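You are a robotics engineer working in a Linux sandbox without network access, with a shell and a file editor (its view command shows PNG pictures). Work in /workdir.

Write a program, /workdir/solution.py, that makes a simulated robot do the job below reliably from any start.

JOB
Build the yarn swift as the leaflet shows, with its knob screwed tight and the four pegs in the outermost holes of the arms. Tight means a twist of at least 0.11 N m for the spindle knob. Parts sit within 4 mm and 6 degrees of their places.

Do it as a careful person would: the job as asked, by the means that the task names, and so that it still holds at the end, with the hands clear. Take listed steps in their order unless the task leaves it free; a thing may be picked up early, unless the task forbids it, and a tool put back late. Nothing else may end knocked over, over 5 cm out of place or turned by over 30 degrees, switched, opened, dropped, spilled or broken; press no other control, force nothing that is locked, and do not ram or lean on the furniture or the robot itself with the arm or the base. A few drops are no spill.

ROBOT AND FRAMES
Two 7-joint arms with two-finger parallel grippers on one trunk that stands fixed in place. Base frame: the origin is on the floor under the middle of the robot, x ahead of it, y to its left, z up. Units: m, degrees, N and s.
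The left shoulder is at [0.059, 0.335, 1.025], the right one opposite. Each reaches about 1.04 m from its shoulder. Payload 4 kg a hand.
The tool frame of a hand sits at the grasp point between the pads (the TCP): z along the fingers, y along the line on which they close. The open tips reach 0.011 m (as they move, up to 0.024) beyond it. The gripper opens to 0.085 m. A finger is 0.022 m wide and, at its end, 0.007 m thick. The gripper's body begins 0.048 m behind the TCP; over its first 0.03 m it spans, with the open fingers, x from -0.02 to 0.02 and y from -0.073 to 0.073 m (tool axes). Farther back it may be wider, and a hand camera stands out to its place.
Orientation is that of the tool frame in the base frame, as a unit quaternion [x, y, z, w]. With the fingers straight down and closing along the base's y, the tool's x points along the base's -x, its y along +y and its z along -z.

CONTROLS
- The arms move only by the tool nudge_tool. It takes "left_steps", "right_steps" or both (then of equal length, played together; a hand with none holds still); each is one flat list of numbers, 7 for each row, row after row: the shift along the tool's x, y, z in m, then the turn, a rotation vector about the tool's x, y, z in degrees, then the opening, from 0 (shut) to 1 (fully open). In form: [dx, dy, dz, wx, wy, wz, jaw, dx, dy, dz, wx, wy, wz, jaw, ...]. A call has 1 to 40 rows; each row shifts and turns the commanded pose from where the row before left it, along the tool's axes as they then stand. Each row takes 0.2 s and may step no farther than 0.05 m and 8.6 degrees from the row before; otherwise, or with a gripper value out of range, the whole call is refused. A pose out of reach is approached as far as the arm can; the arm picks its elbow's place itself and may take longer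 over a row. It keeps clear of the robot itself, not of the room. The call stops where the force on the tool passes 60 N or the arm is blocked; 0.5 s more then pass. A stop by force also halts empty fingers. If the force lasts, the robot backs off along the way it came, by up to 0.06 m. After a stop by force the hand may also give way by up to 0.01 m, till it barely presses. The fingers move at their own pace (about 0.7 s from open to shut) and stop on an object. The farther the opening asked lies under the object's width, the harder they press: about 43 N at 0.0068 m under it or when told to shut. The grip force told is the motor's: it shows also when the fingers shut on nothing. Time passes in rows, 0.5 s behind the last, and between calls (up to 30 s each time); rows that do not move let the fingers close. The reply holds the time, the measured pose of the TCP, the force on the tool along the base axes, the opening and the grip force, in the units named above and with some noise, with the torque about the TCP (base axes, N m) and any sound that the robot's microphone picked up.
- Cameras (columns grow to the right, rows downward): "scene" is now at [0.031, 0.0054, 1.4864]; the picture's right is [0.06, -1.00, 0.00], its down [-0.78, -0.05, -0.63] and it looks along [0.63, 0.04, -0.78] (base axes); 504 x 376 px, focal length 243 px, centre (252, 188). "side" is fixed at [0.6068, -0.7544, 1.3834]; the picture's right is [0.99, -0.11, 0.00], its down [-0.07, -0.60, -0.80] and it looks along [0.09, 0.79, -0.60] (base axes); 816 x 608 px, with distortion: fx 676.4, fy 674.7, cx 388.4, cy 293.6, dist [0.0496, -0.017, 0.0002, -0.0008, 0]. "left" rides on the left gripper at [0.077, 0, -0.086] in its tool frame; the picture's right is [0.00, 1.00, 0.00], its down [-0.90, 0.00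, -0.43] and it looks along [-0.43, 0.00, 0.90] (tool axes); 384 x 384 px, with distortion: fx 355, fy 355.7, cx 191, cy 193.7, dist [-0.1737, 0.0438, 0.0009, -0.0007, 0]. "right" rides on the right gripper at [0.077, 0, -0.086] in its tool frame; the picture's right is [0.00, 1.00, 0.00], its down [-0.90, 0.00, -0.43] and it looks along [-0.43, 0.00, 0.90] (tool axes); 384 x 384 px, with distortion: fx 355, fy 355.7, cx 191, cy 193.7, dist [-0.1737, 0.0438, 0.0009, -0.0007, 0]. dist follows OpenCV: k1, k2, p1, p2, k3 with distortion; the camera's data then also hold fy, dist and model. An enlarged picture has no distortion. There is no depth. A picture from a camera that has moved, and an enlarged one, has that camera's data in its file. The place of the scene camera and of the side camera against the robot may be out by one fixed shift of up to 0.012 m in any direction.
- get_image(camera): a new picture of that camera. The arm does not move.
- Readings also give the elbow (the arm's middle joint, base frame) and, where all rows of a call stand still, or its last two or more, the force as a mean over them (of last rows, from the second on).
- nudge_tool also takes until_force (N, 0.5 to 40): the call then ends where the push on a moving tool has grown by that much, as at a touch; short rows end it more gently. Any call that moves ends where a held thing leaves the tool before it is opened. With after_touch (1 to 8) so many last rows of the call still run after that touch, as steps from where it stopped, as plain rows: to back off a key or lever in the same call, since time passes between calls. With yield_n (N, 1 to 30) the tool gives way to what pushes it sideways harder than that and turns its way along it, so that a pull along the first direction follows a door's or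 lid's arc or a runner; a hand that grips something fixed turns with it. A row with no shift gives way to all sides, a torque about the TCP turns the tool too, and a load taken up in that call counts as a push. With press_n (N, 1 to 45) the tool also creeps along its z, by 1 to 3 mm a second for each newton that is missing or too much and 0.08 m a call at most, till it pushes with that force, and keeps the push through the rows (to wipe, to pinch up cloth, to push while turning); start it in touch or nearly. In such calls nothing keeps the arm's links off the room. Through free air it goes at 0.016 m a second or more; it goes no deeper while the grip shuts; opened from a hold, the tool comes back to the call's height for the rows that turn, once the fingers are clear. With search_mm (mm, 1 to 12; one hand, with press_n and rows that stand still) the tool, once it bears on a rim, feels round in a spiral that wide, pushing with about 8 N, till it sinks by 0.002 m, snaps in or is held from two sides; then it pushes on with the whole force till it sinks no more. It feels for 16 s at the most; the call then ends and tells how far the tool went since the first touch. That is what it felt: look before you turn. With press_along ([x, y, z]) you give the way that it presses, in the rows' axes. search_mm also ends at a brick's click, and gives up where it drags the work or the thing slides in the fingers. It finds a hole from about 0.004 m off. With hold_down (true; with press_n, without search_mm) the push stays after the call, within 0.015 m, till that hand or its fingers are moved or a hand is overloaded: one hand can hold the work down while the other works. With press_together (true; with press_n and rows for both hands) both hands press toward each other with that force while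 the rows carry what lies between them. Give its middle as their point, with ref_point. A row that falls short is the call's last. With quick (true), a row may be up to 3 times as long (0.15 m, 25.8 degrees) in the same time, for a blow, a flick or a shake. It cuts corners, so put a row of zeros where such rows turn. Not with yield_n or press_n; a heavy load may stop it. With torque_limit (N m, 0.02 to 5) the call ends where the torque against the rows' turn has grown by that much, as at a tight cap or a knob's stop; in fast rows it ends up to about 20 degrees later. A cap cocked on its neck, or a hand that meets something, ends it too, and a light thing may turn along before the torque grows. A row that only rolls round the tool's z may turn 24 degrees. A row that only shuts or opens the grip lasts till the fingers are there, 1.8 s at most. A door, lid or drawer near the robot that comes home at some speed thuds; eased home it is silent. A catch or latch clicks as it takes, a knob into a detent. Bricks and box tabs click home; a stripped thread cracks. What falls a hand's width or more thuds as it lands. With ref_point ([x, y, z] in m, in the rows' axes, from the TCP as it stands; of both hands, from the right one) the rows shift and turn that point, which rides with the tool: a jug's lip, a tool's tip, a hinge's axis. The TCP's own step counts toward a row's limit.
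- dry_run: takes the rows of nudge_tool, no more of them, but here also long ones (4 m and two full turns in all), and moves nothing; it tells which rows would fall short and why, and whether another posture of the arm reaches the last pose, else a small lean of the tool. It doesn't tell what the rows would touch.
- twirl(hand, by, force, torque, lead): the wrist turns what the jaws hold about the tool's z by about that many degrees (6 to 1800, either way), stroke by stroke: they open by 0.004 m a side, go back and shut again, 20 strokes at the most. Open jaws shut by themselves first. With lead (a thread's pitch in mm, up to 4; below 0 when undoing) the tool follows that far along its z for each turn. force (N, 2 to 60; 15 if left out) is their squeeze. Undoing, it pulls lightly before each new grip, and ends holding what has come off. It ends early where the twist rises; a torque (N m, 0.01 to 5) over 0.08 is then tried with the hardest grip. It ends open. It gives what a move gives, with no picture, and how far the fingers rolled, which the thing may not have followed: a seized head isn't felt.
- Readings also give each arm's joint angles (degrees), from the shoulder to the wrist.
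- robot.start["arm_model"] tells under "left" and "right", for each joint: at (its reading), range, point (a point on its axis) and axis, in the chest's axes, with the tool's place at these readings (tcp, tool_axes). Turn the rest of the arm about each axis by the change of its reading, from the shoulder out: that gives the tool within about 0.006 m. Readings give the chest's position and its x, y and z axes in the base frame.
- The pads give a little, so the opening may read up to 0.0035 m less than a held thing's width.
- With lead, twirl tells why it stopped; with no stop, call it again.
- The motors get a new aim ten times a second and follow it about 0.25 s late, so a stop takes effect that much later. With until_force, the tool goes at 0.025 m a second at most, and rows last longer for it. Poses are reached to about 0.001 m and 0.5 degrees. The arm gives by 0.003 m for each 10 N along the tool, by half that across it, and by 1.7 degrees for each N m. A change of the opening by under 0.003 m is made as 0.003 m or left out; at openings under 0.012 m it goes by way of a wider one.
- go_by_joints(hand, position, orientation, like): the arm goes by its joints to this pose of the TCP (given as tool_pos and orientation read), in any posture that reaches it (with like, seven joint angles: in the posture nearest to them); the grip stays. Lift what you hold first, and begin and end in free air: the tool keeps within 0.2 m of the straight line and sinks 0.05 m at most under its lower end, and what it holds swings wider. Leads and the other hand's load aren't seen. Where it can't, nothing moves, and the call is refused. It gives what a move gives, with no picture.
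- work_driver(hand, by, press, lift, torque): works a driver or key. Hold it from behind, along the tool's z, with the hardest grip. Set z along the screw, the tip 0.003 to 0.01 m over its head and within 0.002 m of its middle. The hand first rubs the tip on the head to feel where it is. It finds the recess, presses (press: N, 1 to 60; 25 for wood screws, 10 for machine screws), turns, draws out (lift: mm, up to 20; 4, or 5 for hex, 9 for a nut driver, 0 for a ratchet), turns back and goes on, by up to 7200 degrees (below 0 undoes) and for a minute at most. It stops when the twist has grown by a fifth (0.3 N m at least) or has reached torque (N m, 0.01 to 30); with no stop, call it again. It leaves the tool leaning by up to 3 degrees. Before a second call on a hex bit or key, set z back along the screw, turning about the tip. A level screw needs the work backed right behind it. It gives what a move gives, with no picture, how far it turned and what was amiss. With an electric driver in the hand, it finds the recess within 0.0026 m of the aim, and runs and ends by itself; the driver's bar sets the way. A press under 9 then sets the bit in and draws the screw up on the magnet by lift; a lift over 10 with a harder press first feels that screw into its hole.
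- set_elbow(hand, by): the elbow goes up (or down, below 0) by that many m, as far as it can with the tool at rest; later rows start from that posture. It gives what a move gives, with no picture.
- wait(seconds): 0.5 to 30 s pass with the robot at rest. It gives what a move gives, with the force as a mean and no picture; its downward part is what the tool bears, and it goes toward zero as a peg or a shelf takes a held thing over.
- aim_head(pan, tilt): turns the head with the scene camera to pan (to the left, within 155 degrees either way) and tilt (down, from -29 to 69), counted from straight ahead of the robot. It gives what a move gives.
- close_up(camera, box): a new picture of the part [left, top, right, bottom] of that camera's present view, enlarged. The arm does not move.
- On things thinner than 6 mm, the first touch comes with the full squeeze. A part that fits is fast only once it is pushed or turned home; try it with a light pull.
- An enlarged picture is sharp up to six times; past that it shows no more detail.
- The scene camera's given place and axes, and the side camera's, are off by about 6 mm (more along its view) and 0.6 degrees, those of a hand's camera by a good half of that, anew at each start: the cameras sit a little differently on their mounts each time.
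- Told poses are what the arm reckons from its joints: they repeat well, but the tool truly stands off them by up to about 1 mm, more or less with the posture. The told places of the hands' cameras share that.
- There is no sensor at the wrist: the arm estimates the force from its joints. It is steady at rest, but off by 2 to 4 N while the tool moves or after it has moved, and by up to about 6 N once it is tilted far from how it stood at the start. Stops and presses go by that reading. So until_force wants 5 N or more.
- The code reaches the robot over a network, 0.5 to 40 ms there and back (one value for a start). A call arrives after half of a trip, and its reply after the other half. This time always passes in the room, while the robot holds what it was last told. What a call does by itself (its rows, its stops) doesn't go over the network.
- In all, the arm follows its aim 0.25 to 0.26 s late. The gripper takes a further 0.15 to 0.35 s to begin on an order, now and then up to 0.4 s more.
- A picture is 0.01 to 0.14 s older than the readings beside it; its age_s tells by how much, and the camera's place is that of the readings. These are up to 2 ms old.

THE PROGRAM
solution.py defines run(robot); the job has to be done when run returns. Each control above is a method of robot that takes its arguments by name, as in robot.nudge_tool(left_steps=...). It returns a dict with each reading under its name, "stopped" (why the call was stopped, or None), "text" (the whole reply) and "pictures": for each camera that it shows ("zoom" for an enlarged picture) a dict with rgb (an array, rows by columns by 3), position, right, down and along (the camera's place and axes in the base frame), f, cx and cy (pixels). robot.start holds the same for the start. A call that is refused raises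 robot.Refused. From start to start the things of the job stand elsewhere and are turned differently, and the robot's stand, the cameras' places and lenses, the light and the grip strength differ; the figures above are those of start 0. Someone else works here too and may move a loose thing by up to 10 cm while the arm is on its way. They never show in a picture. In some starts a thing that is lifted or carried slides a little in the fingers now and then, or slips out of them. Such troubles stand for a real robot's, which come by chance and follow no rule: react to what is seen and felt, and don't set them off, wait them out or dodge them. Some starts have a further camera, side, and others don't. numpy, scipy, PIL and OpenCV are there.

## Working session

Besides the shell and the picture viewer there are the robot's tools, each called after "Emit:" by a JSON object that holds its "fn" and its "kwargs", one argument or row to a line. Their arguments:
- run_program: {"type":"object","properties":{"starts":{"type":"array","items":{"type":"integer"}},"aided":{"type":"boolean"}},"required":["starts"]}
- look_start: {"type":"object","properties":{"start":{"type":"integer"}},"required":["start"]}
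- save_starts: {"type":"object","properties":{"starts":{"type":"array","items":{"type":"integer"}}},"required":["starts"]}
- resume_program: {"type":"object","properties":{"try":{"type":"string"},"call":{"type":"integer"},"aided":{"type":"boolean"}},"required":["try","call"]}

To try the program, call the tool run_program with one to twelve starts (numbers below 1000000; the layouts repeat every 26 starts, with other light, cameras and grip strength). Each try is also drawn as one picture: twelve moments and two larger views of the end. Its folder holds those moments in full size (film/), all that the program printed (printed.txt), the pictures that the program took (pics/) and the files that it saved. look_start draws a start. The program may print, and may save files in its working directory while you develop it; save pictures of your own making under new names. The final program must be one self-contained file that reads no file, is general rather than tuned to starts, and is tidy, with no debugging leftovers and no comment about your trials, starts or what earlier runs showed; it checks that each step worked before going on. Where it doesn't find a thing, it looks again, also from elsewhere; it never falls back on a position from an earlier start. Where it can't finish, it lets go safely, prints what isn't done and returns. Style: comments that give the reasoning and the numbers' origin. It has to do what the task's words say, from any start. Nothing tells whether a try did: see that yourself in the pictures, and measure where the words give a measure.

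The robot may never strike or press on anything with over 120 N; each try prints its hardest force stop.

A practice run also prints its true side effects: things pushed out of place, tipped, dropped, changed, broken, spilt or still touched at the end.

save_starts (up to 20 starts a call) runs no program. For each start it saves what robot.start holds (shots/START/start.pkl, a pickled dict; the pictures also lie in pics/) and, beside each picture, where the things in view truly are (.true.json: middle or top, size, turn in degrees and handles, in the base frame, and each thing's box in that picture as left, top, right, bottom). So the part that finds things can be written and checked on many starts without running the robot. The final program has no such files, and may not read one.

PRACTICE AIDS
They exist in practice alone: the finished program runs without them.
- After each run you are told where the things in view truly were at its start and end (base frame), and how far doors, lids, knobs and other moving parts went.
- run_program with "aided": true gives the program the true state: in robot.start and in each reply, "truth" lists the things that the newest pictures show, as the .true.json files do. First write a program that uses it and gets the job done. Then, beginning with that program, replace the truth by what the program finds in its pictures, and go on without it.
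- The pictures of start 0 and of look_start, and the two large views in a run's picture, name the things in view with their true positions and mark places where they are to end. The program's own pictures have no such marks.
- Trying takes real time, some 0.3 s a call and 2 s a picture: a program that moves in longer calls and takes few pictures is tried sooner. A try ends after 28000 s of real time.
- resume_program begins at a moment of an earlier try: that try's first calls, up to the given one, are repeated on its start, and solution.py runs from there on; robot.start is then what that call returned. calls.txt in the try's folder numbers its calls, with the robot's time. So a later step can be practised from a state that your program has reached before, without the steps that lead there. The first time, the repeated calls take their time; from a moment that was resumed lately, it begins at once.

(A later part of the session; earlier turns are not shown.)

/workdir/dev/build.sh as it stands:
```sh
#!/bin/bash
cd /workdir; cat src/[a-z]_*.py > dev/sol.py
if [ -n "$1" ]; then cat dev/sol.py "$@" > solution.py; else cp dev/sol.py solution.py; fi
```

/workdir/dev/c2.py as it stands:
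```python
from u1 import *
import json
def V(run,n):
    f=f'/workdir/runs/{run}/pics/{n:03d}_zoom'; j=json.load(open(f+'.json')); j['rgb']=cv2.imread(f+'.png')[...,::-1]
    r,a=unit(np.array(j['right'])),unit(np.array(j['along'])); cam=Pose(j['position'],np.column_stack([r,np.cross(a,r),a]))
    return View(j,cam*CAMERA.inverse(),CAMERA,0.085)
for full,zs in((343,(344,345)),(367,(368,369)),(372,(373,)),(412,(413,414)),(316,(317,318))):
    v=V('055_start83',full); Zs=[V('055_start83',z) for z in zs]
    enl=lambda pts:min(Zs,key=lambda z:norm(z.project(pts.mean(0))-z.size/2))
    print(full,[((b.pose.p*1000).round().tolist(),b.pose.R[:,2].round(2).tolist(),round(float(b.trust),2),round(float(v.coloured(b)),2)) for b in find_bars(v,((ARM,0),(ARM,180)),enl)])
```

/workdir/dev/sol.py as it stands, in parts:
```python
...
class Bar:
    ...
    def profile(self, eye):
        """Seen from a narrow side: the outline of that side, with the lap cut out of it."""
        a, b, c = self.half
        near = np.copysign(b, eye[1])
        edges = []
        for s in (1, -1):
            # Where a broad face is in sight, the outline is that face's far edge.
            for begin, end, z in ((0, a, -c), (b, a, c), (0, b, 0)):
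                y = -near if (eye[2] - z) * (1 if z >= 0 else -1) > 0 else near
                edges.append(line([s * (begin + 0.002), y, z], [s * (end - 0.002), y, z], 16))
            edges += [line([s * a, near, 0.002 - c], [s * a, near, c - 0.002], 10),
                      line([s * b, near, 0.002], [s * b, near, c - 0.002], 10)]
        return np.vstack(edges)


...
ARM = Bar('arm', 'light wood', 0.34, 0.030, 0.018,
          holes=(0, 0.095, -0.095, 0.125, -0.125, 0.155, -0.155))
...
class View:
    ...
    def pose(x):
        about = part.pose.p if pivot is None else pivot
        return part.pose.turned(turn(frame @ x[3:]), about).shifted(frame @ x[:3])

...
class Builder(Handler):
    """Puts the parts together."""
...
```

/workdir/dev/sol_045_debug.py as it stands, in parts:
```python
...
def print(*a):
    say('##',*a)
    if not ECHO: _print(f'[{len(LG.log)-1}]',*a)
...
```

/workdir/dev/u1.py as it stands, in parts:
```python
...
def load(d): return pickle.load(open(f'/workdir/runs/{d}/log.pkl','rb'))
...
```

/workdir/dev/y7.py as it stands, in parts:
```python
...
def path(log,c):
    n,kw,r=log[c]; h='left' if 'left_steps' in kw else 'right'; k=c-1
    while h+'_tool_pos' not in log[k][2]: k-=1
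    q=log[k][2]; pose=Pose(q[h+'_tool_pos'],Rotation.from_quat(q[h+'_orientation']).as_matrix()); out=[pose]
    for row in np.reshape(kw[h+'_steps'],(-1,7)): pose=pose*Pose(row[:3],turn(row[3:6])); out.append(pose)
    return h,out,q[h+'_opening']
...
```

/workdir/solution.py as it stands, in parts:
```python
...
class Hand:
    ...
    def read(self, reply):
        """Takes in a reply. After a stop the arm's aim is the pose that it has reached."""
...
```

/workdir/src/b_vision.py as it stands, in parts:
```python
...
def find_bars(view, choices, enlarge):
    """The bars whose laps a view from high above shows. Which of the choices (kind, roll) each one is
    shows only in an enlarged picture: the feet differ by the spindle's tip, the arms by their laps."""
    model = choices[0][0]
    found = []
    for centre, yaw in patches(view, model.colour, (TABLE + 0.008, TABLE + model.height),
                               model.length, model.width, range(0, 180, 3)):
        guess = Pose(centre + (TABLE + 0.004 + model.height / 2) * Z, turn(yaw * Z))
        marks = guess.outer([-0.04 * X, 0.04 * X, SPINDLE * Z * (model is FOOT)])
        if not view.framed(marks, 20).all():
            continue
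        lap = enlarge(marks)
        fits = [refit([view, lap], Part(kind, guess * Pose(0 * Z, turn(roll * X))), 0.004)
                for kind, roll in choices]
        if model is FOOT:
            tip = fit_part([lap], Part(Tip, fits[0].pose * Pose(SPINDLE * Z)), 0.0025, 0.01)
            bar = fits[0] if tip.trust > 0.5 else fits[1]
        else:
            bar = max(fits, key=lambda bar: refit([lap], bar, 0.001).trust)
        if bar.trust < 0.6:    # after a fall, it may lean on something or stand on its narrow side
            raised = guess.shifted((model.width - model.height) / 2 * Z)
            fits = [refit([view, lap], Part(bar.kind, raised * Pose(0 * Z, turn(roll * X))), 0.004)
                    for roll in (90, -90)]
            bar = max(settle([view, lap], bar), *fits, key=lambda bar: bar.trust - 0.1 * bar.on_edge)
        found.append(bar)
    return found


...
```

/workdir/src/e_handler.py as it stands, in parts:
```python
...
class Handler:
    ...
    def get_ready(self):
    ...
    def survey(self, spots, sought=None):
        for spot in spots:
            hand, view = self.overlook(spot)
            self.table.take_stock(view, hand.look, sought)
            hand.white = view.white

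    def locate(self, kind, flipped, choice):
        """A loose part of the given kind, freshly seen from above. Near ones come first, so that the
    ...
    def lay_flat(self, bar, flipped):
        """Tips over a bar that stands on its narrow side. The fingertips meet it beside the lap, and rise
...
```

View /workdir/pics/m.png

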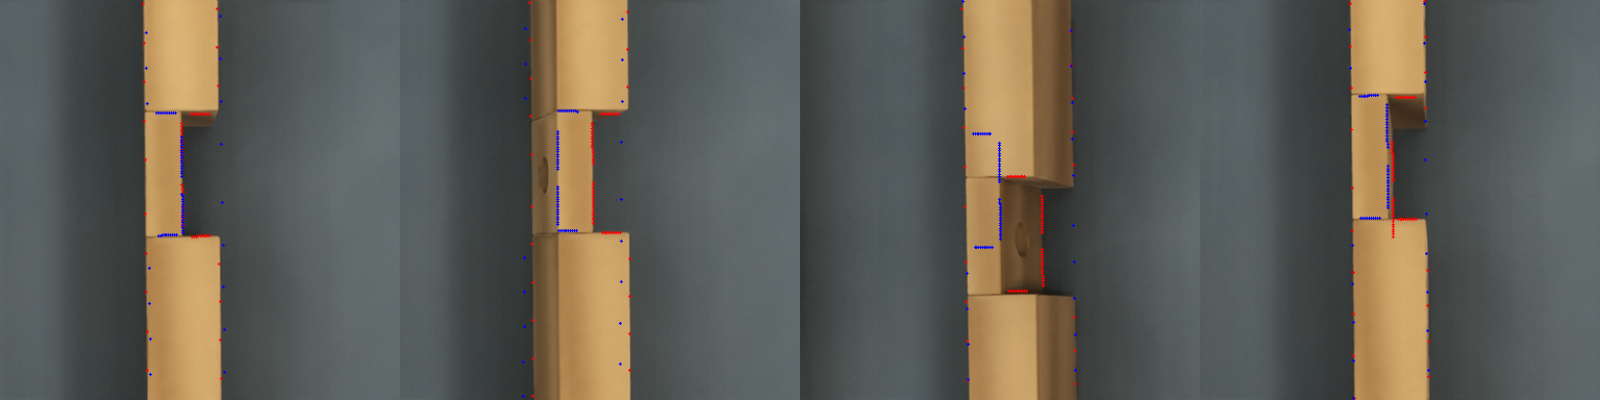

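```bash
cd /workdir && cat > dev/e14.py <<'EOF'
import sys; sys.path.insert(0,'dev'); from ed import *
sub(A,'''((0, a, -c), (b, a, c), (0, b, 0)):''','''((b, a, -c), (b, a, c), (0, b, -c), (0, b, 0)):''')
EOF
python3 dev/e14.py && dev/build.sh && python3 dev/c3.py && python3 dev/c2.py; cat src/f_builder.py
```

```text
343 [697. 352.   0.] [([0.0, -1.0, 0.0], 0.56, 0.62), ([-0.0, 1.0, 0.0], 0.56, 0.6)]
343 [678. 264.   0.] [([0.0, -1.0, -0.0], 1.0, 1.0), ([-0.0, 1.0, -0.0], 0.66, 0.53)]
367 [688. 352.   0.] [([0.0, -1.0, 0.0], 0.54, 0.6), ([-0.0, 1.0, 0.0], 0.62, 0.61)]
367 [676. 258.   0.] [([0.0, -1.0, 0.0], 0.98, 0.99), ([0.0, 1.0, 0.0], 0.49, 0.53)]
372 [696. 273.   0.] [([0.0, -1.0, -0.0], 0.92, 0.9), ([-0.0, 1.0, 0.0], 0.47, 0.53)]
412 [690. 355.   0.] [([0.0, -1.0, -0.0], 0.61, 0.61), ([-0.0, 1.0, -0.0], 0.6, 0.63)]
412 [679. 267.   0.] [([0.0, -1.0, -0.0], 0.95, 0.93), ([-0.0, 1.0, -0.0], 0.85, 0.67)]
316 [686. 289.   0.] [([0.1, -1.0, 0.0], 0.49, 0.47), ([-0.0, 1.0, 0.0], 0.56, 0.46)]
316 [697. 355.   0.] [([0.0, -1.0, -0.0], 0.68, 0.68), ([-0.0, 1.0, 0.0], 0.65, 0.68)]
343 [([692.0, 352.0, 756.0], [-0.0, 0.0, -1.0], 0.82, 0.98), ([683.0, 265.0, 763.0], [0.01, -1.0, -0.0], 1.0, 0.96)]
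367 [([692.0, 352.0, 757.0], [-0.0, 0.0, -1.0], 0.9, 0.98), ([684.0, 265.0, 762.0], [0.01, -1.0, 0.0], 0.98, 0.99)]
372 [([685.0, 267.0, 758.0], [0.01, -1.0, -0.0], 0.92, 0.89)]
412 [([693.0, 352.0, 756.0], [0.0, 0.0, -1.0], 0.93, 0.98), ([684.0, 266.0, 762.0], [0.01, -1.0, -0.0], 0.95, 0.95)]
316 [([689.0, 287.0, 756.0], [0.0, -0.0, 1.0], 0.94, 0.98), ([692.0, 353.0, 755.0], [0.0, 0.0, -1.0], 0.87, 0.98)]


# --------------------------------------------------------------------------------- building

# What goes on the spindle, as the leaflet shows it: the kind, whether its notch looks down, its turn
# against the spindle foot, and the height of its middle over the foot's middle. The knob's is that
# at which its thread begins to take.
STACK = [(CROSS, True, 90, 0.0), (SPACER, False, 0, 0.027), (WASHER, False, 0, 0.045),
         (ARM, False, 45, 0.057), (ARM, True, 135, 0.057), (WASHER, False, 0, 0.069),
         (KNOB, False, 0, 0.092)]
KNOB_HOME = 0.084    # the knob's height once it bears on the washer
TWIST = 0.16    # N m: well over the 0.11 asked for, and well under the 0.3 that turns the feet on the table
OUTERMOST = 0.155    # from an arm's middle to its last hole
# Where to aim, round the measured place, till a part goes in. Its chamfers guide it from 1.2 mm off.
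AIMS = sorted(lattice([-0.003, -0.003, 0], [0.003, 0.003, 0], 0.0015), key=norm)[:13]


class Builder(Handler):
    """Puts the parts together."""

    def sight_target(self, hand, seat, target, point):
        """Holds the part level over its seat, and measures the target (the spindle's tip, or an arm by
        the hole at the given point) from two sides. Returns the target and the views of the hold."""
        kind = hand.held.kind
        tool = approach(hand, Pose([*seat.p[:2], point[2] + kind.half[2] + kind.tenon + 0.018], seat.R))
        side = unit(tool.R[:, 1] * (X + Y))
        # A bar hides the target unless it is held aside, a turned part unless it is drawn back.
        back, aside = (0, 0.036) if isinstance(kind, Bar) else (0.035, 0.022)
        views, holds = [], []
        for way in (1, -1):
            self.travel(hand, tool.shifted(way * aside * side - back * unit(tool.R[:, 2] * (X + Y))))
            views.append(hand.look(point, 0.012 if target.kind is Tip else 0.035))
            holds.append(hand.check_hold(*holds))
        found = fit_part(views, target, [0.003, 0.003, 0.001], [0.05, 0.5, 1], target.pose.R, point)
        if found.trust < 0.55:    # a brush of the fingers spins the arms by a few degrees
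            found = fit_part(views, target, [0.004, 0.008, 0.001], [0.05, 0.5, 3], target.pose.R, point)
        if found.trust < 0.55:
            raise Trouble('the swift is no longer where it was')
        return found, holds

    def line_up(self, hand, seat, mouth):
        """Holds the part level, its nose 4 mm over the point mouth. Returns the hand's pose with the nose
        at that point. Under a notch, the hole starts halfway up."""
        held = hand.held
        nose = 0 * Z if seat.R[2, 2] < 0 else -(held.kind.half[2] + held.kind.tenon) * Z
        if isinstance(held.kind, Bar):
            axes = approach(hand, seat).R
        else:
            axes = between((hand.pose * held.pose).R[:, 2], Z) @ hand.pose.R
        over = (0.004 + held.kind.half[2] * (seat.R[2, 2] < 0)) * Z
        hand.move(Pose(mouth + over - axes @ held.pose.outer(nose), axes))
        aim = Pose(mouth - hand.pose.R @ held.pose.outer(nose), hand.aim.R)    # as the hand has truly turned
        hand.move(aim.shifted(over))
        return aim

    def thread(self, hand, seat, tip):
        """Lowers the held part over the spindle's tip by 7 mm."""
        for offset in AIMS:
            aim = self.line_up(hand, seat, tip + offset)
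            level = (aim * hand.held.pose).p[2]
            hand.feel(aim.shifted(-0.007 * Z), step=0.002)
            hand.check_hold(insist=False)
            if (hand.pose * hand.held.pose).p[2] < level - 0.003:
                return
            hand.back_out()
        raise Trouble('it does not go over the spindle')

    def sink(self, hand, height):
        """Lowers the held part till its middle is at the given height, and lets go. Half laps have only
        0.3 mm of play, less than the arm's steps: they catch at the corners and again halfway down."""
        def left():
            return (hand.pose * hand.held.pose).p[2] - height

        hand.feel(Pose([*hand.aim.p[:2], hand.pose.p[2] - left()], hand.aim.R), step=0.003)
        for _ in range(5):
            hand.check_hold(insist=False)    # on its seat, a part hardly stands out from its like
            if left() < 0.0025:
                hand.let_go(hand.held.girth)
                return
            hand.search()
        hand.back_out()
        raise Trouble('it does not go down to its seat')

    def plug(self, hand, arm, mouth):
        """Lowers the held peg into an arm's hole, and lets go.

        Under a peg that misses, the arm rocks by up to 4 degrees with no force to speak of, and throws out
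        its other pegs if it then snaps back. So the camera watches the arm while the peg goes down in stages.
        A peg that falls even the last 5 mm can bounce out, and one that is wedged aslant springs out: it is
        let go only once its shoulder bears and it stands straight.
        """
        def watch(earlier):
            for points in ([mouth, (mouth + arm.pose.p) / 2], None):
                found = fit_part([hand.look(points, 0.025)], earlier, [0.0007, 0.0007, 0.0003],
                                 [0.05, 2, 0.7], earlier.pose.R)
                if found.trust > 0.5:
                    break
            return found

        def give(depth):
            """How far the hole gives way as the peg goes to a depth, to about 0.4 mm; infinite if unknown."""
            if hand.feel(aim.shifted(-depth * Z), step=0.002) and (now := watch(rest)).trust > 0.5:
                return rest.pose.outer(hole)[2] - now.pose.outer(hole)[2]
            return np.inf

        hole = arm.pose.inner(mouth)
        for offset in AIMS:
            aim = self.line_up(hand, Pose(mouth), mouth + offset)
            if (rest := watch(arm)).trust < 0.5:
                raise Trouble('the arm is not where it was')
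            if all(give(depth) < 0.0025 for depth in (0.003, 0.007, 0.011)):
                for beyond in (0.0015, 0.0035, 0.0055):
                    if (rocked := give(PEG.tenon + beyond)) > 0.001:
                        break
                if 0.001 < rocked < np.inf:
                    hand.move(hand.aim.shifted((rocked - 0.0004) * Z), step=0.001)
                hand.check_hold(insist=False)
                if (peg := Part(PEG, hand.pose * hand.held.pose)).tilt > 2:
                    tenon = peg.pose.outer(-(PEG.half[2] + PEG.tenon / 2) * Z)
                    hand.move(hand.aim.turned(between(peg.pose.R[:, 2], Z), tenon), step=0.001)
                hand.let_go(PEG.width)
                return
            hand.back_out()
            hand.check_hold(insist=False)
        raise Trouble('it does not go into its hole')

    def inspect(self, part):
        """Measures a part of the swift from two sides, with the camera 0.19 m over the swift's top.
        It may have stuck further up or askew. A fit where the part's colour is missing gets no trust."""
        hand = self.hand_for(part.pose.p)
        top = max(other.points[:, 2].max() for other in [part] + self.table.built[:1])
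        for lean in (25, 33, 41, 49):    # straight down if the hand reaches that far
            axes = tool_axes(0, lean)
            place = Pose([*part.pose.p[:2], top] - axes @ hand.mount.outer(0.19 * Z), axes)
            if hand.strain(place.shifted(0.02 * X)) < np.inf:
                break
        views = []
        for way in (1, -1):
            self.travel(hand, place.shifted(way * 0.025 * Y))
            views.append(hand.look(part.points))
        found = refit(views, part)
        whole = hand.look()
        whole.white = hand.white
        if found.trust < 0.6:
            stuck = [refit(views, Part(part.kind, part.pose.shifted(0.012 * Z)), [0.003, 0.003, 0.01])]
            if isinstance(part.kind, Round):
                base = part.pose.outer(-part.kind.half[2] * Z)
                for way in spokes(8):
                    askew = Part(part.kind, part.pose.turned(turn(16 * way), base).shifted(0.005 * Z))
                    stuck.append(fit_part(views + [whole], askew, [0.003, 0.003, 0.004], 5, pivot=base))
            best = max(stuck, key=lambda other: other.trust)
            found = best if best.trust > found.trust + 0.15 else found
        found.trust *= whole.coloured(found) > 0.4
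        return found

    def confirm(self, kind, seat):
        """Whether a part of this kind is on the seat. If it is there but not home, it counts as loose.

        A part that is level and at its height has to be on the spindle or in its hole, which fix its
        place to a millimetre. If it is seen up to 10 mm aside, it is the swift that has slid or spun.
        """
        table, expected = self.table, Part(kind, seat)
        table.fixtures.append(expected)
        try:
            found = self.inspect(expected)
        finally:
            table.fixtures.remove(expected)
        if found.trust < 0.45:
            return False
        table.loose = [other for other in table.loose if norm((other.pose.p - found.pose.p)[:2]) > 0.02]
        off = found.pose.p - seat.p
        if norm(off[:2]) > 0.01 or abs(off[2]) > 0.004 or found.tilt > (12 if kind is WASHER else 6):
            table.loose.append(found.levelled())
            return False
        table.built.append(expected)
        if kind is PEG:
            table.spin_arms(seat.p, found.pose.p)
        else:
            angle = wrap(found.yaw - expected.yaw, 180) if isinstance(kind, Bar) else 0
            table.move_swift(off * (X + Y), angle, LOWER_ARM if kind is ARM else 0)
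        return True

    def install(self, kind, seat, put, attempt):
        """Fetches a part, has put(hand) take it to the pose that seat() gives, and checks it there."""
        if attempt and self.confirm(kind, seat()):    # even a part that slipped out may have found its place
            return
        stuck = [part for part in self.table.loose
                 if part.kind is kind and part.trust > 0.45 and norm(part.pose.p - seat().p) < STUCK]
        flipped = seat().R[2, 2] < 0
        part = stuck[0] if stuck else self.locate(kind, flipped, attempt // 2)
        if part.on_edge:
            self.lay_flat(part, flipped)
            raise Trouble('it stood on its narrow side')
        put(self.fetch(part, seat()))
        if not self.confirm(kind, seat()):
            raise Trouble('it is not on its seat')

    def follow_swift(self):
        """Finds the swift anew from above, in case it has been pushed or its arms have spun."""
        def merit(angle):
            """How well the colours bear out a spin. Of two that look alike, the smaller is the likelier."""
            spun = [Part(part.kind, part.pose.turned(turn(angle * Z), foot.pose.p))
                    for part in table.arms + table.pegs]
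            return sum(map(view.coloured, spun)) - abs(angle) / 300

        table = self.table
        if not table.built:
            return
        foot = table.built[0]
        _, view = self.overlook(foot.pose.p)
        bars = patches(view, FOOT.colour, TABLE + np.array([0.25, 1]) * FOOT.height,
                       FOOT.length, FOOT.width, range(0, 180, 2))
        for centre, yaw in sorted(bars, key=lambda bar: norm(bar[0] - foot.pose.p))[:1]:    # the nearest
            guess = Pose(centre + foot.pose.p[2] * Z, turn((foot.yaw + wrap(yaw - foot.yaw, 90)) * Z))
            if norm(guess.p - foot.pose.p) < 0.11:
                found = refit([view], Part(FOOT, guess), 0.005)
                table.move_swift((found.pose.p - foot.pose.p) * (X + Y), wrap(found.yaw - foot.yaw, 90))
        if arms := table.arms:
            table.move_swift(0 * Z, max(range(-180, 180, 3), key=merit), LOWER_ARM)
            table.move_swift(0 * Z, wrap(refit([view], arms[-1]).yaw - arms[-1].yaw, 90), LOWER_ARM)

    def set_foot(self, attempt):
        """Moves the spindle foot to where the whole swift has room, lying across the robot's front."""
        foot = self.locate(FOOT, False, attempt)
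        bar = lattice([-0.135, -0.025, 0], [0.135, 0.025, 0], 0.01)
        spots = self.table.free_spots(np.vstack([bar, bar[:, [1, 0, 2]]]), SWEEP, but=[foot])
        if not len(spots):    # a sheen or a shadow may have misled, which lies elsewhere in another view
            self.map_table(0.04 * heading(100 * attempt))
            raise Trouble('there is no room on the table')
        seat = Pose(spots[0] + FOOT.half[2] * Z, turn(90 * Z))
        self.put_down(self.fetch(foot, seat), seat)
        if not self.confirm(FOOT, seat):
            raise Trouble('it is not where it was put')

    def stack(self, kind, flipped, angle, height, attempt):
        """Puts one part on the spindle."""
        foot, last = self.table.built[0], self.table.built[-1]

        def seat():
            # A bar with its notch down has to lie square to the bar before it, however that one lies.
            yaw = last.yaw + 90 if flipped else foot.yaw + angle
            return Pose(foot.pose.p + height * Z, turn(yaw * Z) @ turn(180 * flipped * X))

        def put(hand):
            expected = foot.pose.p + SPINDLE * Z
            tip, views = self.sight_target(hand, seat(), Part(Tip, Pose(expected)), expected)
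            self.table.move_swift((tip.pose.p - expected) * (X + Y))
            if flipped:
                self.table.move_swift(0 * Z, wrap(refit(views, last, 0.001).yaw - last.yaw, 180), -1)
            self.thread(hand, seat(), foot.pose.p + SPINDLE * Z)
            # The fingertips stand out 3 mm under a washer, so that slides the last of the way.
            self.sink(hand, seat().p[2] + (0.004 if kind is WASHER else 0.0005))

        self.install(kind, seat, put, attempt)

    def tighten(self, _):
        """Turns the knob down its 1.25 mm thread, a good six turns, until it is tight."""
        foot, knob = self.table.built[0], self.table.built[TOP]
        knob.pose = Pose(self.inspect(knob).pose.p)
        if not (ready := self.straddle(knob, knob.pose, TWISTING_GRIPS)):
            self.slide_swift(self.table.better_site())
            raise Trouble('it was out of reach')
        hand = ready[0]
        hand.clamp(KNOB.width)
        for _ in range(5):
            hand.twirl(by=900, force=15, torque=TWIST, lead=1.25)
            if hand.stopped:
                break
        tight = 'torque asked for' in (hand.stopped or '')
        hand.let_go(KNOB.width)
        knob.pose = Pose(foot.pose.p + KNOB_HOME * Z)
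        found = self.inspect(knob)
        if not tight or found.trust < 0.45 or abs(found.pose.p[2] - knob.pose.p[2]) > 0.003:
            raise Trouble('it is not yet tight')

    def square_arms(self):
        """Turns the arms back to where the leaflet shows them, halfway between the feet."""
        for _ in range(4):
            self.follow_swift()
            if abs(self.table.skew) < 2.5:
                return
            self.turn_arms(-self.table.skew)
        raise Trouble('the arms are not halfway between the feet')

    def way_round(self, arm, end, keep_gaps=False):
        """How far the arms have to turn to bring a hole to the far corner on the side of the pegs' rack.
        There a peg is carried only a short way, and neither over the swift nor near the table's edge. The
        first peg goes to the other far corner, which saves two turns: any turn may jolt pegs out.

        If the gaps between the arms have to stay over a fallen peg, they turn by right angles only. The hole
        must not end up straight ahead then, where the fingers would hide its arm from the camera.
        """
        foot = self.table.built[0]
        side = 1 if any(rack.pose.p[1] > foot.pose.p[1] for rack in self.table.fixtures) else -1
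        corner = 45 * side if self.table.pegs or keep_gaps else -45 * side
        angle = wrap(foot.yaw, 90) + corner - bearing(peg_seat(arm, end).p - foot.pose.p)
        angle = wrap(angle + 135 * side, 360) - 135 * side    # filled holes go off along the far side
        return 90 * round((angle + 25 * side) / 90) if keep_gaps else angle

    def set_peg(self, arm, end, attempt):
        """Puts a peg into the outermost hole at one end of an arm."""
        def put(hand):
            mouth = peg_seat(arm, end).p - PEG.half[2] * Z
            found, _ = self.sight_target(hand, Pose(mouth), arm, mouth)
            hole = found.pose.outer(arm.pose.inner(mouth))
            self.table.spin_arms(mouth, hole)
            self.plug(hand, found, hole)

        for _ in range(4):
            if abs(angle := self.way_round(arm, end, keep_gaps=attempt > 0)) > 10:
                self.turn_arms(angle if abs(angle) < 100 else 90 * np.sign(angle))
                self.follow_swift()
        self.install(PEG, lambda: peg_seat(arm, end), put, attempt)

    def check_pegs(self):
        """Looks at every peg that has been put in: a jolt of the arms can throw them out again."""
        for peg in self.table.pegs:
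            self.table.built.remove(peg)
            self.confirm(PEG, peg.pose)

    def empty_holes(self, _):
        """Squares the arms, and returns the holes that lack a peg."""
        self.square_arms()
        self.check_pegs()
        return [hole for hole in itertools.product(self.table.arms, (1, -1))
                if all(norm(peg.pose.p - peg_seat(*hole).p) > 0.02 for peg in self.table.pegs)]

    def persist(self, name, step):
        """Tries a step till it works. After trouble, it first looks where that happened, and at the swift.
        Four searches of the whole table, with the arms turned in between, will have found all there is."""
        self.table.felt, searches = [], 0
        for attempt in range(20):
            try:
                if attempt:
                    spots = [hand.pose.p for hand in self.hands if hand.pose.p[2] < TABLE + 0.25]
                    self.free_hands()
                    self.survey(spots)
                    self.follow_swift()
                    self.check_pegs()
                return step(attempt)
            except Trouble as trouble:
                print(f'{name}: {trouble}')
                if (searches := searches + isinstance(trouble, Lost)) == 4:
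                    break
        raise Trouble(name)

    def set_pegs(self):
        for _ in range(4):
            if not (empty := self.persist('last look', self.empty_holes)):
                return
            while empty:
                empty.remove(hole := min(empty, key=lambda hole: abs(self.way_round(*hole))))
                self.persist('peg', functools.partial(self.set_peg, *hole))
        raise Trouble('pegs')

    def build(self):
        self.persist('first look', lambda _: self.get_ready())
        self.persist(FOOT.name, self.set_foot)
        for layer in STACK:
            self.persist(layer[0].name, functools.partial(self.stack, *layer))
        self.persist('tightening', self.tighten)
        self.set_pegs()


def peg_seat(arm, end):
    """Where a peg belongs, with its y axis along the arm."""
    middle = arm.pose.outer(end * OUTERMOST * X) + (ARM.half[2] + PEG.half[2]) * Z
    return Pose(middle, turn((arm.yaw + 90) * Z))


def run(robot):
    builder = Builder(robot)
    try:
        builder.build()
        print('The swift is built.')
    except Trouble as step:
        missing = [f'{count} x {kind.name}' for kind in KIT if (count := builder.table.wanted(kind))]
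        print(f'Gave up at: {step}. Not built in: {", ".join(missing) or "nothing"}.')
    for _ in range(3):
        try:
            builder.free_hands()
            builder.make_way()
            return
        except Trouble as trouble:
            print(f'leaving: {trouble}')
```

```bash
cd /workdir && sed -i 's/bar.trust - 0.1 \* bar.on_edge/bar.trust - 0.2 * bar.on_edge/' src/b_vision.py && dev/build.sh && sed -n 285,330p runs/055_start83/calls.txt | cut -c1-170; cat runs/055_start83/printed.txt; cat src/d_table.py; cat src/c_hand.py | sed -n 1,90p
```

```text
285 388.5 s nudge_tool
286 388.5 s close_up
287 389.6 s nudge_tool
288 390.3 s go_by_joints
289 392.5 s nudge_tool
290 392.5 s close_up
291 392.6 s dry_run
292 393.9 s nudge_tool
293 395.9 s nudge_tool
294 398.6 s nudge_tool
295 398.6 s close_up
296 400.3 s nudge_tool
297 401.6 s nudge_tool
298 401.6 s close_up
299 403.3 s nudge_tool
300 404.7 s nudge_tool
301 405.4 s go_by_joints
302 407.3 s nudge_tool
303 409.6 s nudge_tool
304 411.3 s nudge_tool
305 411.3 s close_up
306 411.6 s close_up
307 411.9 s close_up
308 415.0 s nudge_tool
309 416.1 s nudge_tool
310 416.9 s go_by_joints
311 420.8 s nudge_tool
312 421.5 s nudge_tool
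313 421.5 s close_up
314 423.0 s nudge_tool
315 423.8 s go_by_joints
316 426.3 s nudge_tool
317 426.3 s close_up
318 427.4 s nudge_tool
319 428.2 s go_by_joints
320 430.3 s nudge_tool
321 430.3 s close_up
322 430.4 s close_up
323 435.1 s nudge_tool
324 436.2 s nudge_tool
325 436.9 s go_by_joints
326 439.0 s nudge_tool
327 439.7 s nudge_tool
328 439.7 s close_up
329 440.1 s close_up
330 440.4 s close_up
arm: it slipped out of the fingers
arm: it slipped out of the fingers
arm: it is nowhere to be seen
arm: it is nowhere to be seen
arm: it is nowhere to be seen
arm: it is nowhere to be seen
Gave up at: arm. Not built in: 2 x arm, 1 x washer, 1 x knob, 4 x peg.


# ------------------------------------------------------------------------------------ table

MIDDLE = np.array([0.635, -0.03, TABLE])    # both hands reach this, the right one with upright fingers
LOWER_ARM, TOP = 4, 7    # where the lower arm and the knob come in the list of built parts
SWEEP = ARM.half[0] + 0.02    # the radius that the turning arms need
MAP, MAP_PITCH, MAP_SHAPE = Pose([0.4, -0.7, TABLE]), 0.005, (120, 280)


def cells(points):
    """The rows and columns of the map of the table in which points lie."""
    steps = np.rint(MAP.inner(points)[:, :2] / MAP_PITCH).astype(int)
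    column, row = steps.clip(0, np.subtract(MAP_SHAPE, 1)).T
    return row, column


def distances(points):
    """How far each cell of the map is from the nearest of the points."""
    empty = np.ones(MAP_SHAPE[::-1], np.uint8)
    empty[cells(points)] = 0
    return MAP_PITCH * cv2.distanceTransform(empty, cv2.DIST_L2, 5)


class Table:
    """What is known of the table: loose parts, built ones, other things in the way, and where it is bare."""

    def __init__(self):
        self.loose, self.built, self.fixtures, self.felt = [], [], [], []
        self.forget_ground()

    def forget_ground(self):
        self.bare = np.zeros(MAP_SHAPE[::-1], np.float32)    # the pictures' votes for and against
        self.bare[:, :cells([NEAREST * X])[1][0]] = -1e6

    def obstacles(self, but=()):
        """Points on all that is known. The hands come from above, so the air under a thing counts too."""
        parts = self.loose + self.built + self.fixtures + self.felt
        points = np.vstack([np.empty((0, 3))] + [part.points for part in parts if part not in but])
        points = np.vstack([points - drop * Z for drop in (0, 0.025, 0.05, 0.075)])
        return points[points[:, 2] > TABLE]

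    @property
    def arms(self):
        return [part for part in self.built if part.kind is ARM]

    @property
    def pegs(self):
        return [part for part in self.built if part.kind is PEG]

    @property
    def feet(self):
        return self.built[:2]

    @property
    def skew(self):
        """How far the arms are turned from where the leaflet shows them, halfway between the feet."""
        return wrap(self.arms[0].yaw - self.built[0].yaw - 45, 180)

    def wanted(self, kind):
        return KIT[kind] - sum(part.kind is kind for part in self.built)

    def take_stock(self, view, enlarge, sought):
        """Brings the list of loose parts up to date, with a closer look at the kind that is sought.

        Of each kind it keeps as many as are still to be built in, the most trusted ones; a part that is
        no longer where it was loses trust.
        """
        def piece_of(part, others):
            return any(view.overlaps(part, other) for other in others
                       if other.kind.colour == part.kind.colour)

        def look_into(part):
            return settle([enlarge(part.points)], part) if part.kind is sought else refit([view], part)

        def note(part):
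            if part.trust > 0.55 and view.coloured(part) > 0.4 and not piece_of(part, self.built + fresh):
                fresh.append(part.levelled())

        # The table's grain passes for light wood in places; parts of that colour are known anyway.
        votes = view.mask('table') + view.mask('light wood') / 2 - view.mask('floor') - 2 * view.mask('board')
        self.bare += view.from_above(votes, MAP, MAP_PITCH, MAP_SHAPE)
        fresh = []
        for choices in (((FOOT, 0), (CROSS, 180)), ((ARM, 0), (ARM, 180))):
            if self.wanted(choices[1][0]):
                for bar in find_bars(view, choices, enlarge):
                    note(bar)
        for kind in filter(self.wanted, (SPACER, WASHER, KNOB, PEG)):
            for part in (part for part in self.loose if part.kind is kind):    # it is likely where it was
                if view.shows(part) and refit([view], part, 0.001).trust > 0.7:
                    note(look_into(part))
                elif kind is PEG and part.tilt < 6 and norm((part.pose.p - view.camera.p)[:2]) > 0.1:
                    note(part)    # seen aslant, it would pass for a lying one
            known = self.built + fresh
            new = [look_into(guess) for guess in spot_rounds(view, kind, known) if not piece_of(guess, known)]
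            for part in sorted(new, key=lambda part: -part.trust):
                note(part)
        if sought is SPACER and not any(part.kind is SPACER for part in fresh):
            fresh += self.perched_spacer(view)
        old = [Part(part.kind, part.pose, part.trust * (0.4 if view.shows(part) else 1))
               for part in self.loose if not piece_of(part, fresh)]
        ranked = sorted(fresh + old, key=lambda part: -part.trust)
        self.loose = [part for kind in KIT
                      for part in [p for p in ranked if p.kind is kind][:self.wanted(kind)]]

    def perched_spacer(self, view):
        """The spacer, if it stands on a foot. It has their colour, so only its edges tell; the feet's own
        edges bear out up to 0.7 of them."""
        guesses = [Part(SPACER, Pose(foot.pose.outer(x * X) + (FOOT.half[2] + SPACER.half[2]) * Z))
                   for foot in self.feet for x in np.arange(-0.12, 0.125, 0.01)]
        fits = [refit([view], guess, 0.004) for guess in guesses if view.shows(guess)]
        return [part.levelled() for part in fits if part.trust > 0.85]

    def note_rack(self):
        """The rack is known by the row of pegs that stands in it."""
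        pegs = np.array(sorted(part.pose.p.tolist() for part in self.loose if part.kind is PEG))
        if len(pegs) > 1:
            middle = [*pegs.mean(0)[:2], TABLE + BOARD + RACK.half[2]]
            self.fixtures.append(Part(RACK, Pose(middle, turn(bearing(pegs[-1] - pegs[0]) * Z))))

    def ground(self):
        """The map as 1 for bare table, -1 for a board or the floor, and 0 for unseen. A board goes on
        under the bars that lie on it, which leave gaps of up to 50 mm."""
        votes = cv2.medianBlur(self.bare, 5)
        barred = cv2.morphologyEx(np.uint8(votes < -0.25), cv2.MORPH_CLOSE, np.ones((11, 11)))
        return np.where(barred, -1, votes > 0.25)

    def free_spots(self, footprint, radius, but):
        """The spots in easy reach, from the middle outward, where a footprint lies on bare table and 25 mm
        from everything, and nothing tall stands within the radius, once the parts but are gone."""
        things = self.obstacles(but)
        covered = distances(np.vstack([part.points for part in but])) < 0.02
        room = (self.ground() + covered > 0) & (distances(things) > 0.025)
        spots = MIDDLE + lattice([-0.09, -0.46, 0], [0.12, 0.52, 0], MAP_PITCH)
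        spots = spots[distances(things[things[:, 2] > TABLE + 0.05])[cells(spots)] > radius]
        for offset in footprint:
            spots = spots[room[cells(spots + offset)]]
        return spots[np.argsort(norm(spots - MIDDLE))]

    def ways_out(self, part):
        """The short shifts that give a part more room, or bring it in from beyond 0.74 m, where only a
        leaning hand gets. None takes it into another thing. The best ones come first: they take it nearer to
        the middle, keep a turned part clear of a board's edge, and meet a lying peg squarely from its side,
        where a finger does not glance off."""
        def room(shift):
            return away[cells(part.points + shift)]

        def ease(shift):
            return room(shift).mean() - 0.2 * turned * max((part.pose.p + shift)[0] - 0.74, 0)

        def merit(shift):
            crossing = np.mean(ground[cells(part.points + shift)] != ground[cells(part.points)])
            snags = crossing * turned + abs(unit(shift) @ part.pose.R[:, 2]) * (part.kind is PEG)
            return ease(shift) - 0.03 * snags + 0.1 * shift @ unit(MIDDLE - part.pose.p)

        away, ground = distances(self.obstacles([part])).clip(0, 0.04), self.ground() < 0
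        turned = isinstance(part.kind, Round)    # a bar would spin unless it is pushed along or across
        shifts = [length * heading(part.yaw + angle) for length in (0.02, 0.04, 0.06, 0.08)
                  for angle in range(0, 360, 15 if turned else 90)]
        shifts = [shift for shift in shifts if ease(shift) > ease(0) + 0.0005
                  and all(room(share * shift).all() >= room(0).all() for share in (0.25, 0.5, 0.75, 1))
                  and NEAREST + 0.04 - part.pose.p[0] < shift[0] < LEAFLET - part.points[:, 0].max()]
        return sorted(shifts, key=merit, reverse=True)

    def better_site(self, first=None):
        """The shift that takes the swift's feet up to 60 mm clear of the loose parts round them, above all
        of the given one, and otherwise keeps the swift in the middle."""
        def merit(shift):
            way = np.linspace(0.25, 1, 4)[:, None, None] * shift
            gaps = [away[cells((part.points - way).reshape(-1, 3))].mean() * (3 if part is first else 1)
                    for part in near]
            return sum(gaps) - 0.5 * norm(hub + shift - MIDDLE)

        hub = self.built[0].pose.p * (X + Y) + TABLE * Z
        near = [part for part in self.loose if norm(part.pose.p - hub) < SWEEP or part is first]
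        soles = np.vstack([foot.points for foot in self.feet])
        away = distances(soles).clip(0, 0.06)
        away[away == 0] = -0.5    # a foot would push the part along
        # A foot may stand out over the table's near edge, as long as the hub keeps 80 mm from it.
        footprint = 1.1 * (soles[soles[:, 0] > hub[0] - 0.06][::7] - hub)
        shifts = self.free_spots(footprint, SWEEP, self.built + near) - hub
        shifts = shifts[(norm(shifts) < 0.11) & (hub[0] + shifts[:, 0] > NEAREST + 0.09)]
        return max([0 * Z, *shifts], key=merit)

    def move_swift(self, shift, angle=0.0, first=0):
        """Shifts the built parts, and turns them about the spindle from the given one upward. What is stuck
        or lies on top of them goes along."""
        hub = self.built[0].pose.p
        riders = [part for part in self.loose if norm((part.pose.p - hub)[:2]) < SWEEP
                  and part.points[:, 2].min() > TABLE + 0.06]
        for part in self.built[first:] + riders:
            part.pose = part.pose.turned(turn(angle * Z), hub)
        for part in self.built + riders:
            part.pose = part.pose.shifted(shift)

    def spin_arms(self, expected, found):
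        """Takes note that the arms have spun, from where a point on them was expected and found."""
        hub = self.built[0].pose.p
        self.move_swift(0 * Z, wrap(bearing(found - hub) - bearing(expected - hub), 360), LOWER_ARM)


# ------------------------------------------------------------------------------------ hands

ELBOW_UP = (0, 20, 0, 100, 0, 35, 0)    # joint angles that leave room to both sides of the working pose


class Hand:
    """One arm: its readings, its aim, its camera and what it holds.

    The arm rounds its aim to whole millimetres and half degrees, and rows to 0.1 mm and 0.1
    degrees. So the aim is kept track of here, row by row, and moves end on the millimetre grid.
    """

    def __init__(self, robot, name):
        self.robot, self.name = robot, name
        self.side = 1 if name == 'left' else -1
        chest = Pose(robot.start['chest position'], np.transpose(robot.start['chest axes']))
        model = robot.start['arm_model'][name]
        shoulder, elbow, wrist = np.array(model['point'])[[1, 3, 5]]
        self.shoulder = chest.outer(shoulder)
        self.upper, self.lower = norm(elbow - shoulder), norm(wrist - elbow)
        self.wrist = -norm(model['tcp'] - wrist) * Z
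        self.home = Pose([0.58, self.side * 0.4, TABLE + 0.29], tool_axes(0, 25))
        self.lens = robot.start['pictures'][name]
        self.mount, self.white, self.held, self.jaw = CAMERA, None, None, 1.0
        self.exact = False    # whether the aim is known exactly; a stop blurs it by about 0.1 degrees
        self.read(robot.start)

    def read(self, reply):
        """Takes in a reply. After a stop the arm's aim is the pose that it has reached."""
        def reading(key):
            return np.array(reply[f'{self.name}_{key}'])

        self.pose = Pose(reading('tool_pos'), Rotation.from_quat(reading('orientation')).as_matrix())
        self.opening, self.joints = float(reading('opening')), reading('joint angles')
        self.stopped = reply.get('stopped')
        self.aim = self.pose
        if self.held and self.opening < self.held.girth - 0.004:
            self.held = None
            raise Trouble('it slipped out of the fingers')

    def call(self, control, **arguments):
        try:
            return getattr(self.robot, control)(**arguments)
        except self.robot.Refused as refusal:
            raise Trouble(f'{control} was refused: {refusal}') from None

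    def swing(self, goal, like):
        """Goes to a pose by the joints, which also sets the aim exactly. If the arm won't, rows still do."""
        goal = Pose(goal.p.round(3), goal.R)
        try:
            reply = self.call('go_by_joints', hand=self.name, position=goal.p.tolist(),
                              orientation=Rotation.from_matrix(goal.R).as_quat().tolist(),
                              like=[float(angle) for angle in like])
        except Trouble:
            return
        self.read(reply)
        if self.stopped:
            raise Trouble(self.stopped)
        self.aim, self.exact = goal, True

    def rows(self, way, step, most_turn):
        """The rows that lead through some poses, each with the aim after it."""
        rows, aim = [], self.aim
        for goal in way:
            begin, goal = aim, Pose(goal.p.round(3), goal.R)
            angle = norm(turn_vector(begin.R.T @ goal.R))
            count = int(max(norm(goal.p - begin.p) / step, angle / most_turn)) + 1
            for i in range(count):
                change = aim.inverse() * blend(begin, goal, (i + 1) / count)
                shift, roll = change.p.round(4), turn_vector(change.R).round(1)
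                aim = aim * Pose(shift, turn(roll))
                rows.append(([*shift, *roll, self.jaw], aim))
        return rows

    def steps(self, rows):
        return {f'{self.name}_steps': [float(value) for row, _ in rows for value in row]}

    def move(self, *way, step=0.035, **options):
        """Goes through some poses and comes to rest. With options, tells whether nothing stopped it."""
        rows, begin = self.rows([*way, way[-1], way[-1]], step, 7), self.aim.p
        for first in range(0, len(rows), 40):
            batch = rows[first:first + 40]
            self.exact, exact = False, self.exact
            self.read(self.call('nudge_tool', **self.steps(batch), **options))
            if self.stopped and options:
                return False
            if self.stopped:
                raise Trouble(self.stopped)
```

```bash
cd /workdir && cat > dev/x8.py <<'EOF'

def run(robot):
    import pickle
    st=dict(pickle.load(open('/workdir/runs/054_start70/log.pkl','rb'))[0][2]); st.update({k:v for k,v in robot.start.items() if k!='pictures'})
    class R:
        start=st; Refused=robot.Refused
        def __getattr__(s,n): return getattr(robot,n)
    b=Builder(R())
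    def show(tag):
        print(tag,[(p.kind.name,(p.pose.p*1000).round().tolist(),p.pose.R[:,2].round(2).tolist(),round(float(p.trust),2)) for p in b.table.loose],flush=True)
        t=robot.get_image(camera='scene')['truth']; t=t['things'] if isinstance(t,dict) else t
        print('  truth',[(x['centre'],x.get('tilt'),x.get('turn')) for x in t if x['name']=='swift arm'],flush=True)
    b.get_ready(); show('start')
    for k in range(3):
        part=b.locate(ARM,FLIP,0); show('located')
        if not part.on_edge: break
        b.lay_flat(part,FLIP); show('tipped')
        b.survey([b.hands[0].pose.p])
    show('end')
FLIP=False
EOF
dev/build.sh dev/x8.py
```

```text
(no output)
```

Emit:
{"fn": "resume_program", "kwargs": {
  "try": "055_start83",
  "call": 304,
  "aided": true
}}

```text
start 83: the program ran to its end; ended at 501 s after 77 calls; force stops 0; side effects: none; picture: runs/064_start83/film.png
truly, at the start (base frame, m): spindle foot middle [0.687, 0.002, 0.789], turned 155.0 degrees; cross foot middle [0.695, 0.218, 0.758], turned 2.0 degrees; spindle spacer middle [0.542, -0.243, 0.755], turned 178.0 degrees; nylon washer middle [0.735, -0.335, 0.757], turned -90.0 degrees; nylon washer middle [0.795, -0.335, 0.757], turned -90.0 degrees; swift arm middle [0.693, 0.286, 0.755], turned 2.0 degrees; swift arm middle [0.691, 0.352, 0.755], turned 2.0 degrees; yarn peg middle [0.615, -0.255, 0.792], turned -90.0 degrees; yarn peg middle [0.672, -0.255, 0.792], turned -90.0 degrees; yarn peg middle [0.729, -0.255, 0.792], turned -90.0 degrees; yarn peg middle [0.786, -0.255, 0.792], turned -90.0 degrees; spindle knob middle [0.543, -0.338, 0.751], turned -88.0 degrees; peg board middle [0.7, -0.295, 0.751], turned -90.0 degrees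; arm board middle [0.693, 0.286, 0.743], turned -88.0 degrees
truly, at the end (base frame, m): spindle foot middle [0.634, -0.03, 0.789], turned -91.0 degrees; cross foot middle [0.633, -0.03, 0.752], turned 0.0 degrees; spindle spacer middle [0.633, -0.03, 0.779], turned 178.0 degrees; nylon washer middle [0.634, -0.029, 0.797], turned -105.0 degrees; nylon washer middle [0.795, -0.335, 0.757], turned -90.0 degrees; swift arm middle [0.682, 0.29, 0.755], turned 1.0 degrees; swift arm middle [0.691, 0.352, 0.755], turned 2.0 degrees; yarn peg middle [0.615, -0.255, 0.792], turned -90.0 degrees; yarn peg middle [0.672, -0.255, 0.792], turned -90.0 degrees; yarn peg middle [0.729, -0.255, 0.792], turned -90.0 degrees; yarn peg middle [0.786, -0.255, 0.792], turned -90.0 degrees; spindle knob middle [0.543, -0.338, 0.751], turned -88.0 degrees; arm board middle [0.693, 0.286, 0.743], turned -88.0 degrees; peg board middle [0.7, -0.295, 0.751], turned -90.0 degrees
 0.87), ('washer', [792.0, -335.0, 761.0], [-0.0, 0.0, 1.0], 0.91), ('washer', [632.0, -24.0, 757.0], [-0.0, -0.0, 1.0], 0.58), ('knob', [541.0, -338.0, 747.0], [0.0, -0.0, 1.0], 0.9), ('peg', [671.0, -254.0, 796.0], [0.0, -0.0, 1.0], 1.0), ('peg', [729.0, -254.0, 796.0], [-0.0, -0.0, 1.0], 0.99), ('peg', [614.0, -253.0, 796.0], [0.0, -0.0, 1.0], 0.99), ('peg', [786.0, -254.0, 796.0], [-0.0, -0.0, 1.0], 0.99)]
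  truth [([0.683, 0.266, 0.761], 90, None), ([0.691, 0.352, 0.755], 180, None)]
tipped [('spindle foot', [631.0, -29.0, 747.0], [0.0, -0.0, 1.0], 0.65), ('arm', [681.0, 297.0, 761.0], [0.01, -1.0, 0.0], 0.96), ('arm', [690.0, 352.0, 754.0], [-0.0, -0.0, -1.0], 0.87), ('washer', [792.0, -335.0, 761.0], [-0.0, 0.0, 1.0], 0.91), ('washer', [632.0, -24.0, 757.0], [-0.0, -0.0, 1.0], 0.58), ('knob', [541.0, -338.0, 747.0], [0.0, -0.0, 1.0], 0.9), ('peg', [671.0, -254.0, 796.0], [0.0, -0.0, 1.0], 1.0), ('peg', [729.0, -254.0, 796.0], [-0.0, -0.0, 1.0], 0.99), ('peg', [614.0, -253.0, 796.0], [0.0, -0.0, 1.0], 0.99), ('peg', [786.0, -254.0, 796.0], [-0.0, -0.0, 1.0], 0.99)]
  truth [([0.682, 0.29, 0.755], 0, None), ([0.691, 0.352, 0.755], 180, None)]
located [('spindle foot', [631.0, -29.0, 747.0], [0.0, -0.0, 1.0], 0.65), ('arm', [682.0, 289.0, 755.0], [0.0, -0.0, 1.0], 0.94), ('arm', [690.0, 352.0, 753.0], [0.0, 0.0, -1.0], 0.9), ('washer', [792.0, -335.0, 761.0], [-0.0, 0.0, 1.0], 0.91), ('washer', [632.0, -24.0, 757.0], [-0.0, -0.0, 1.0], 0.58), ('knob', [541.0, -338.0, 747.0], [0.0, -0.0, 1.0], 0.9), ('peg', [671.0, -254.0, 796.0], [0.0, -0.0, 1.0], 1.0), ('peg', [729.0, -254.0, 796.0], [-0.0, -0.0, 1.0], 0.99), ('peg', [614.0, -253.0, 796.0], [0.0, -0.0, 1.0], 0.99), ('peg', [786.0, -254.0, 796.0], [-0.0, -0.0, 1.0], 0.99)]
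  truth [([0.682, 0.29, 0.755], 0, None), ([0.691, 0.352, 0.755], 180, None)]
end [('spindle foot', [631.0, -29.0, 747.0], [0.0, -0.0, 1.0], 0.65), ('arm', [682.0, 289.0, 755.0], [0.0, -0.0, 1.0], 0.94), ('arm', [690.0, 352.0, 753.0], [0.0, 0.0, -1.0], 0.9), ('washer', [792.0, -335.0, 761.0], [-0.0, 0.0, 1.0], 0.91), ('washer', [632.0, -24.0, 757.0], [-0.0, -0.0, 1.0], 0.58), ('knob', [541.0, -338.0, 747.0], [0.0, -0.0, 1.0], 0.9), ('peg', [671.0, -254.0, 796.0], [0.0, -0.0, 1.0], 1.0), ('peg', [729.0, -254.0, 796.0], [-0.0, -0.0, 1.0], 0.99), ('peg', [614.0, -253.0, 796.0], [0.0, -0.0, 1.0], 0.99), ('peg', [786.0, -254.0, 796.0], [-0.0, -0.0, 1.0], 0.99)]
  truth [([0.682, 0.29, 0.755], 0, None), ([0.691, 0.352, 0.755], 180, None)]
```

```bash
cd /workdir && dev/build.sh && rm -rf dev/src_v11 && cp -r src dev/src_v11 && awk 'length>110{print FILENAME": "FNR}' solution.py; python3 -m pyflakes solution.py 2>&1 | head; python3 -c "import ast;ast.parse(open('solution.py').read())"; tail -5 solution.py; wc -l solution.py
```

```text
python3.13: No module named pyflakes
            builder.free_hands()
            builder.make_way()
            return
        except Trouble as trouble:
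            print(f'leaving: {trouble}')
2044 solution.py
```

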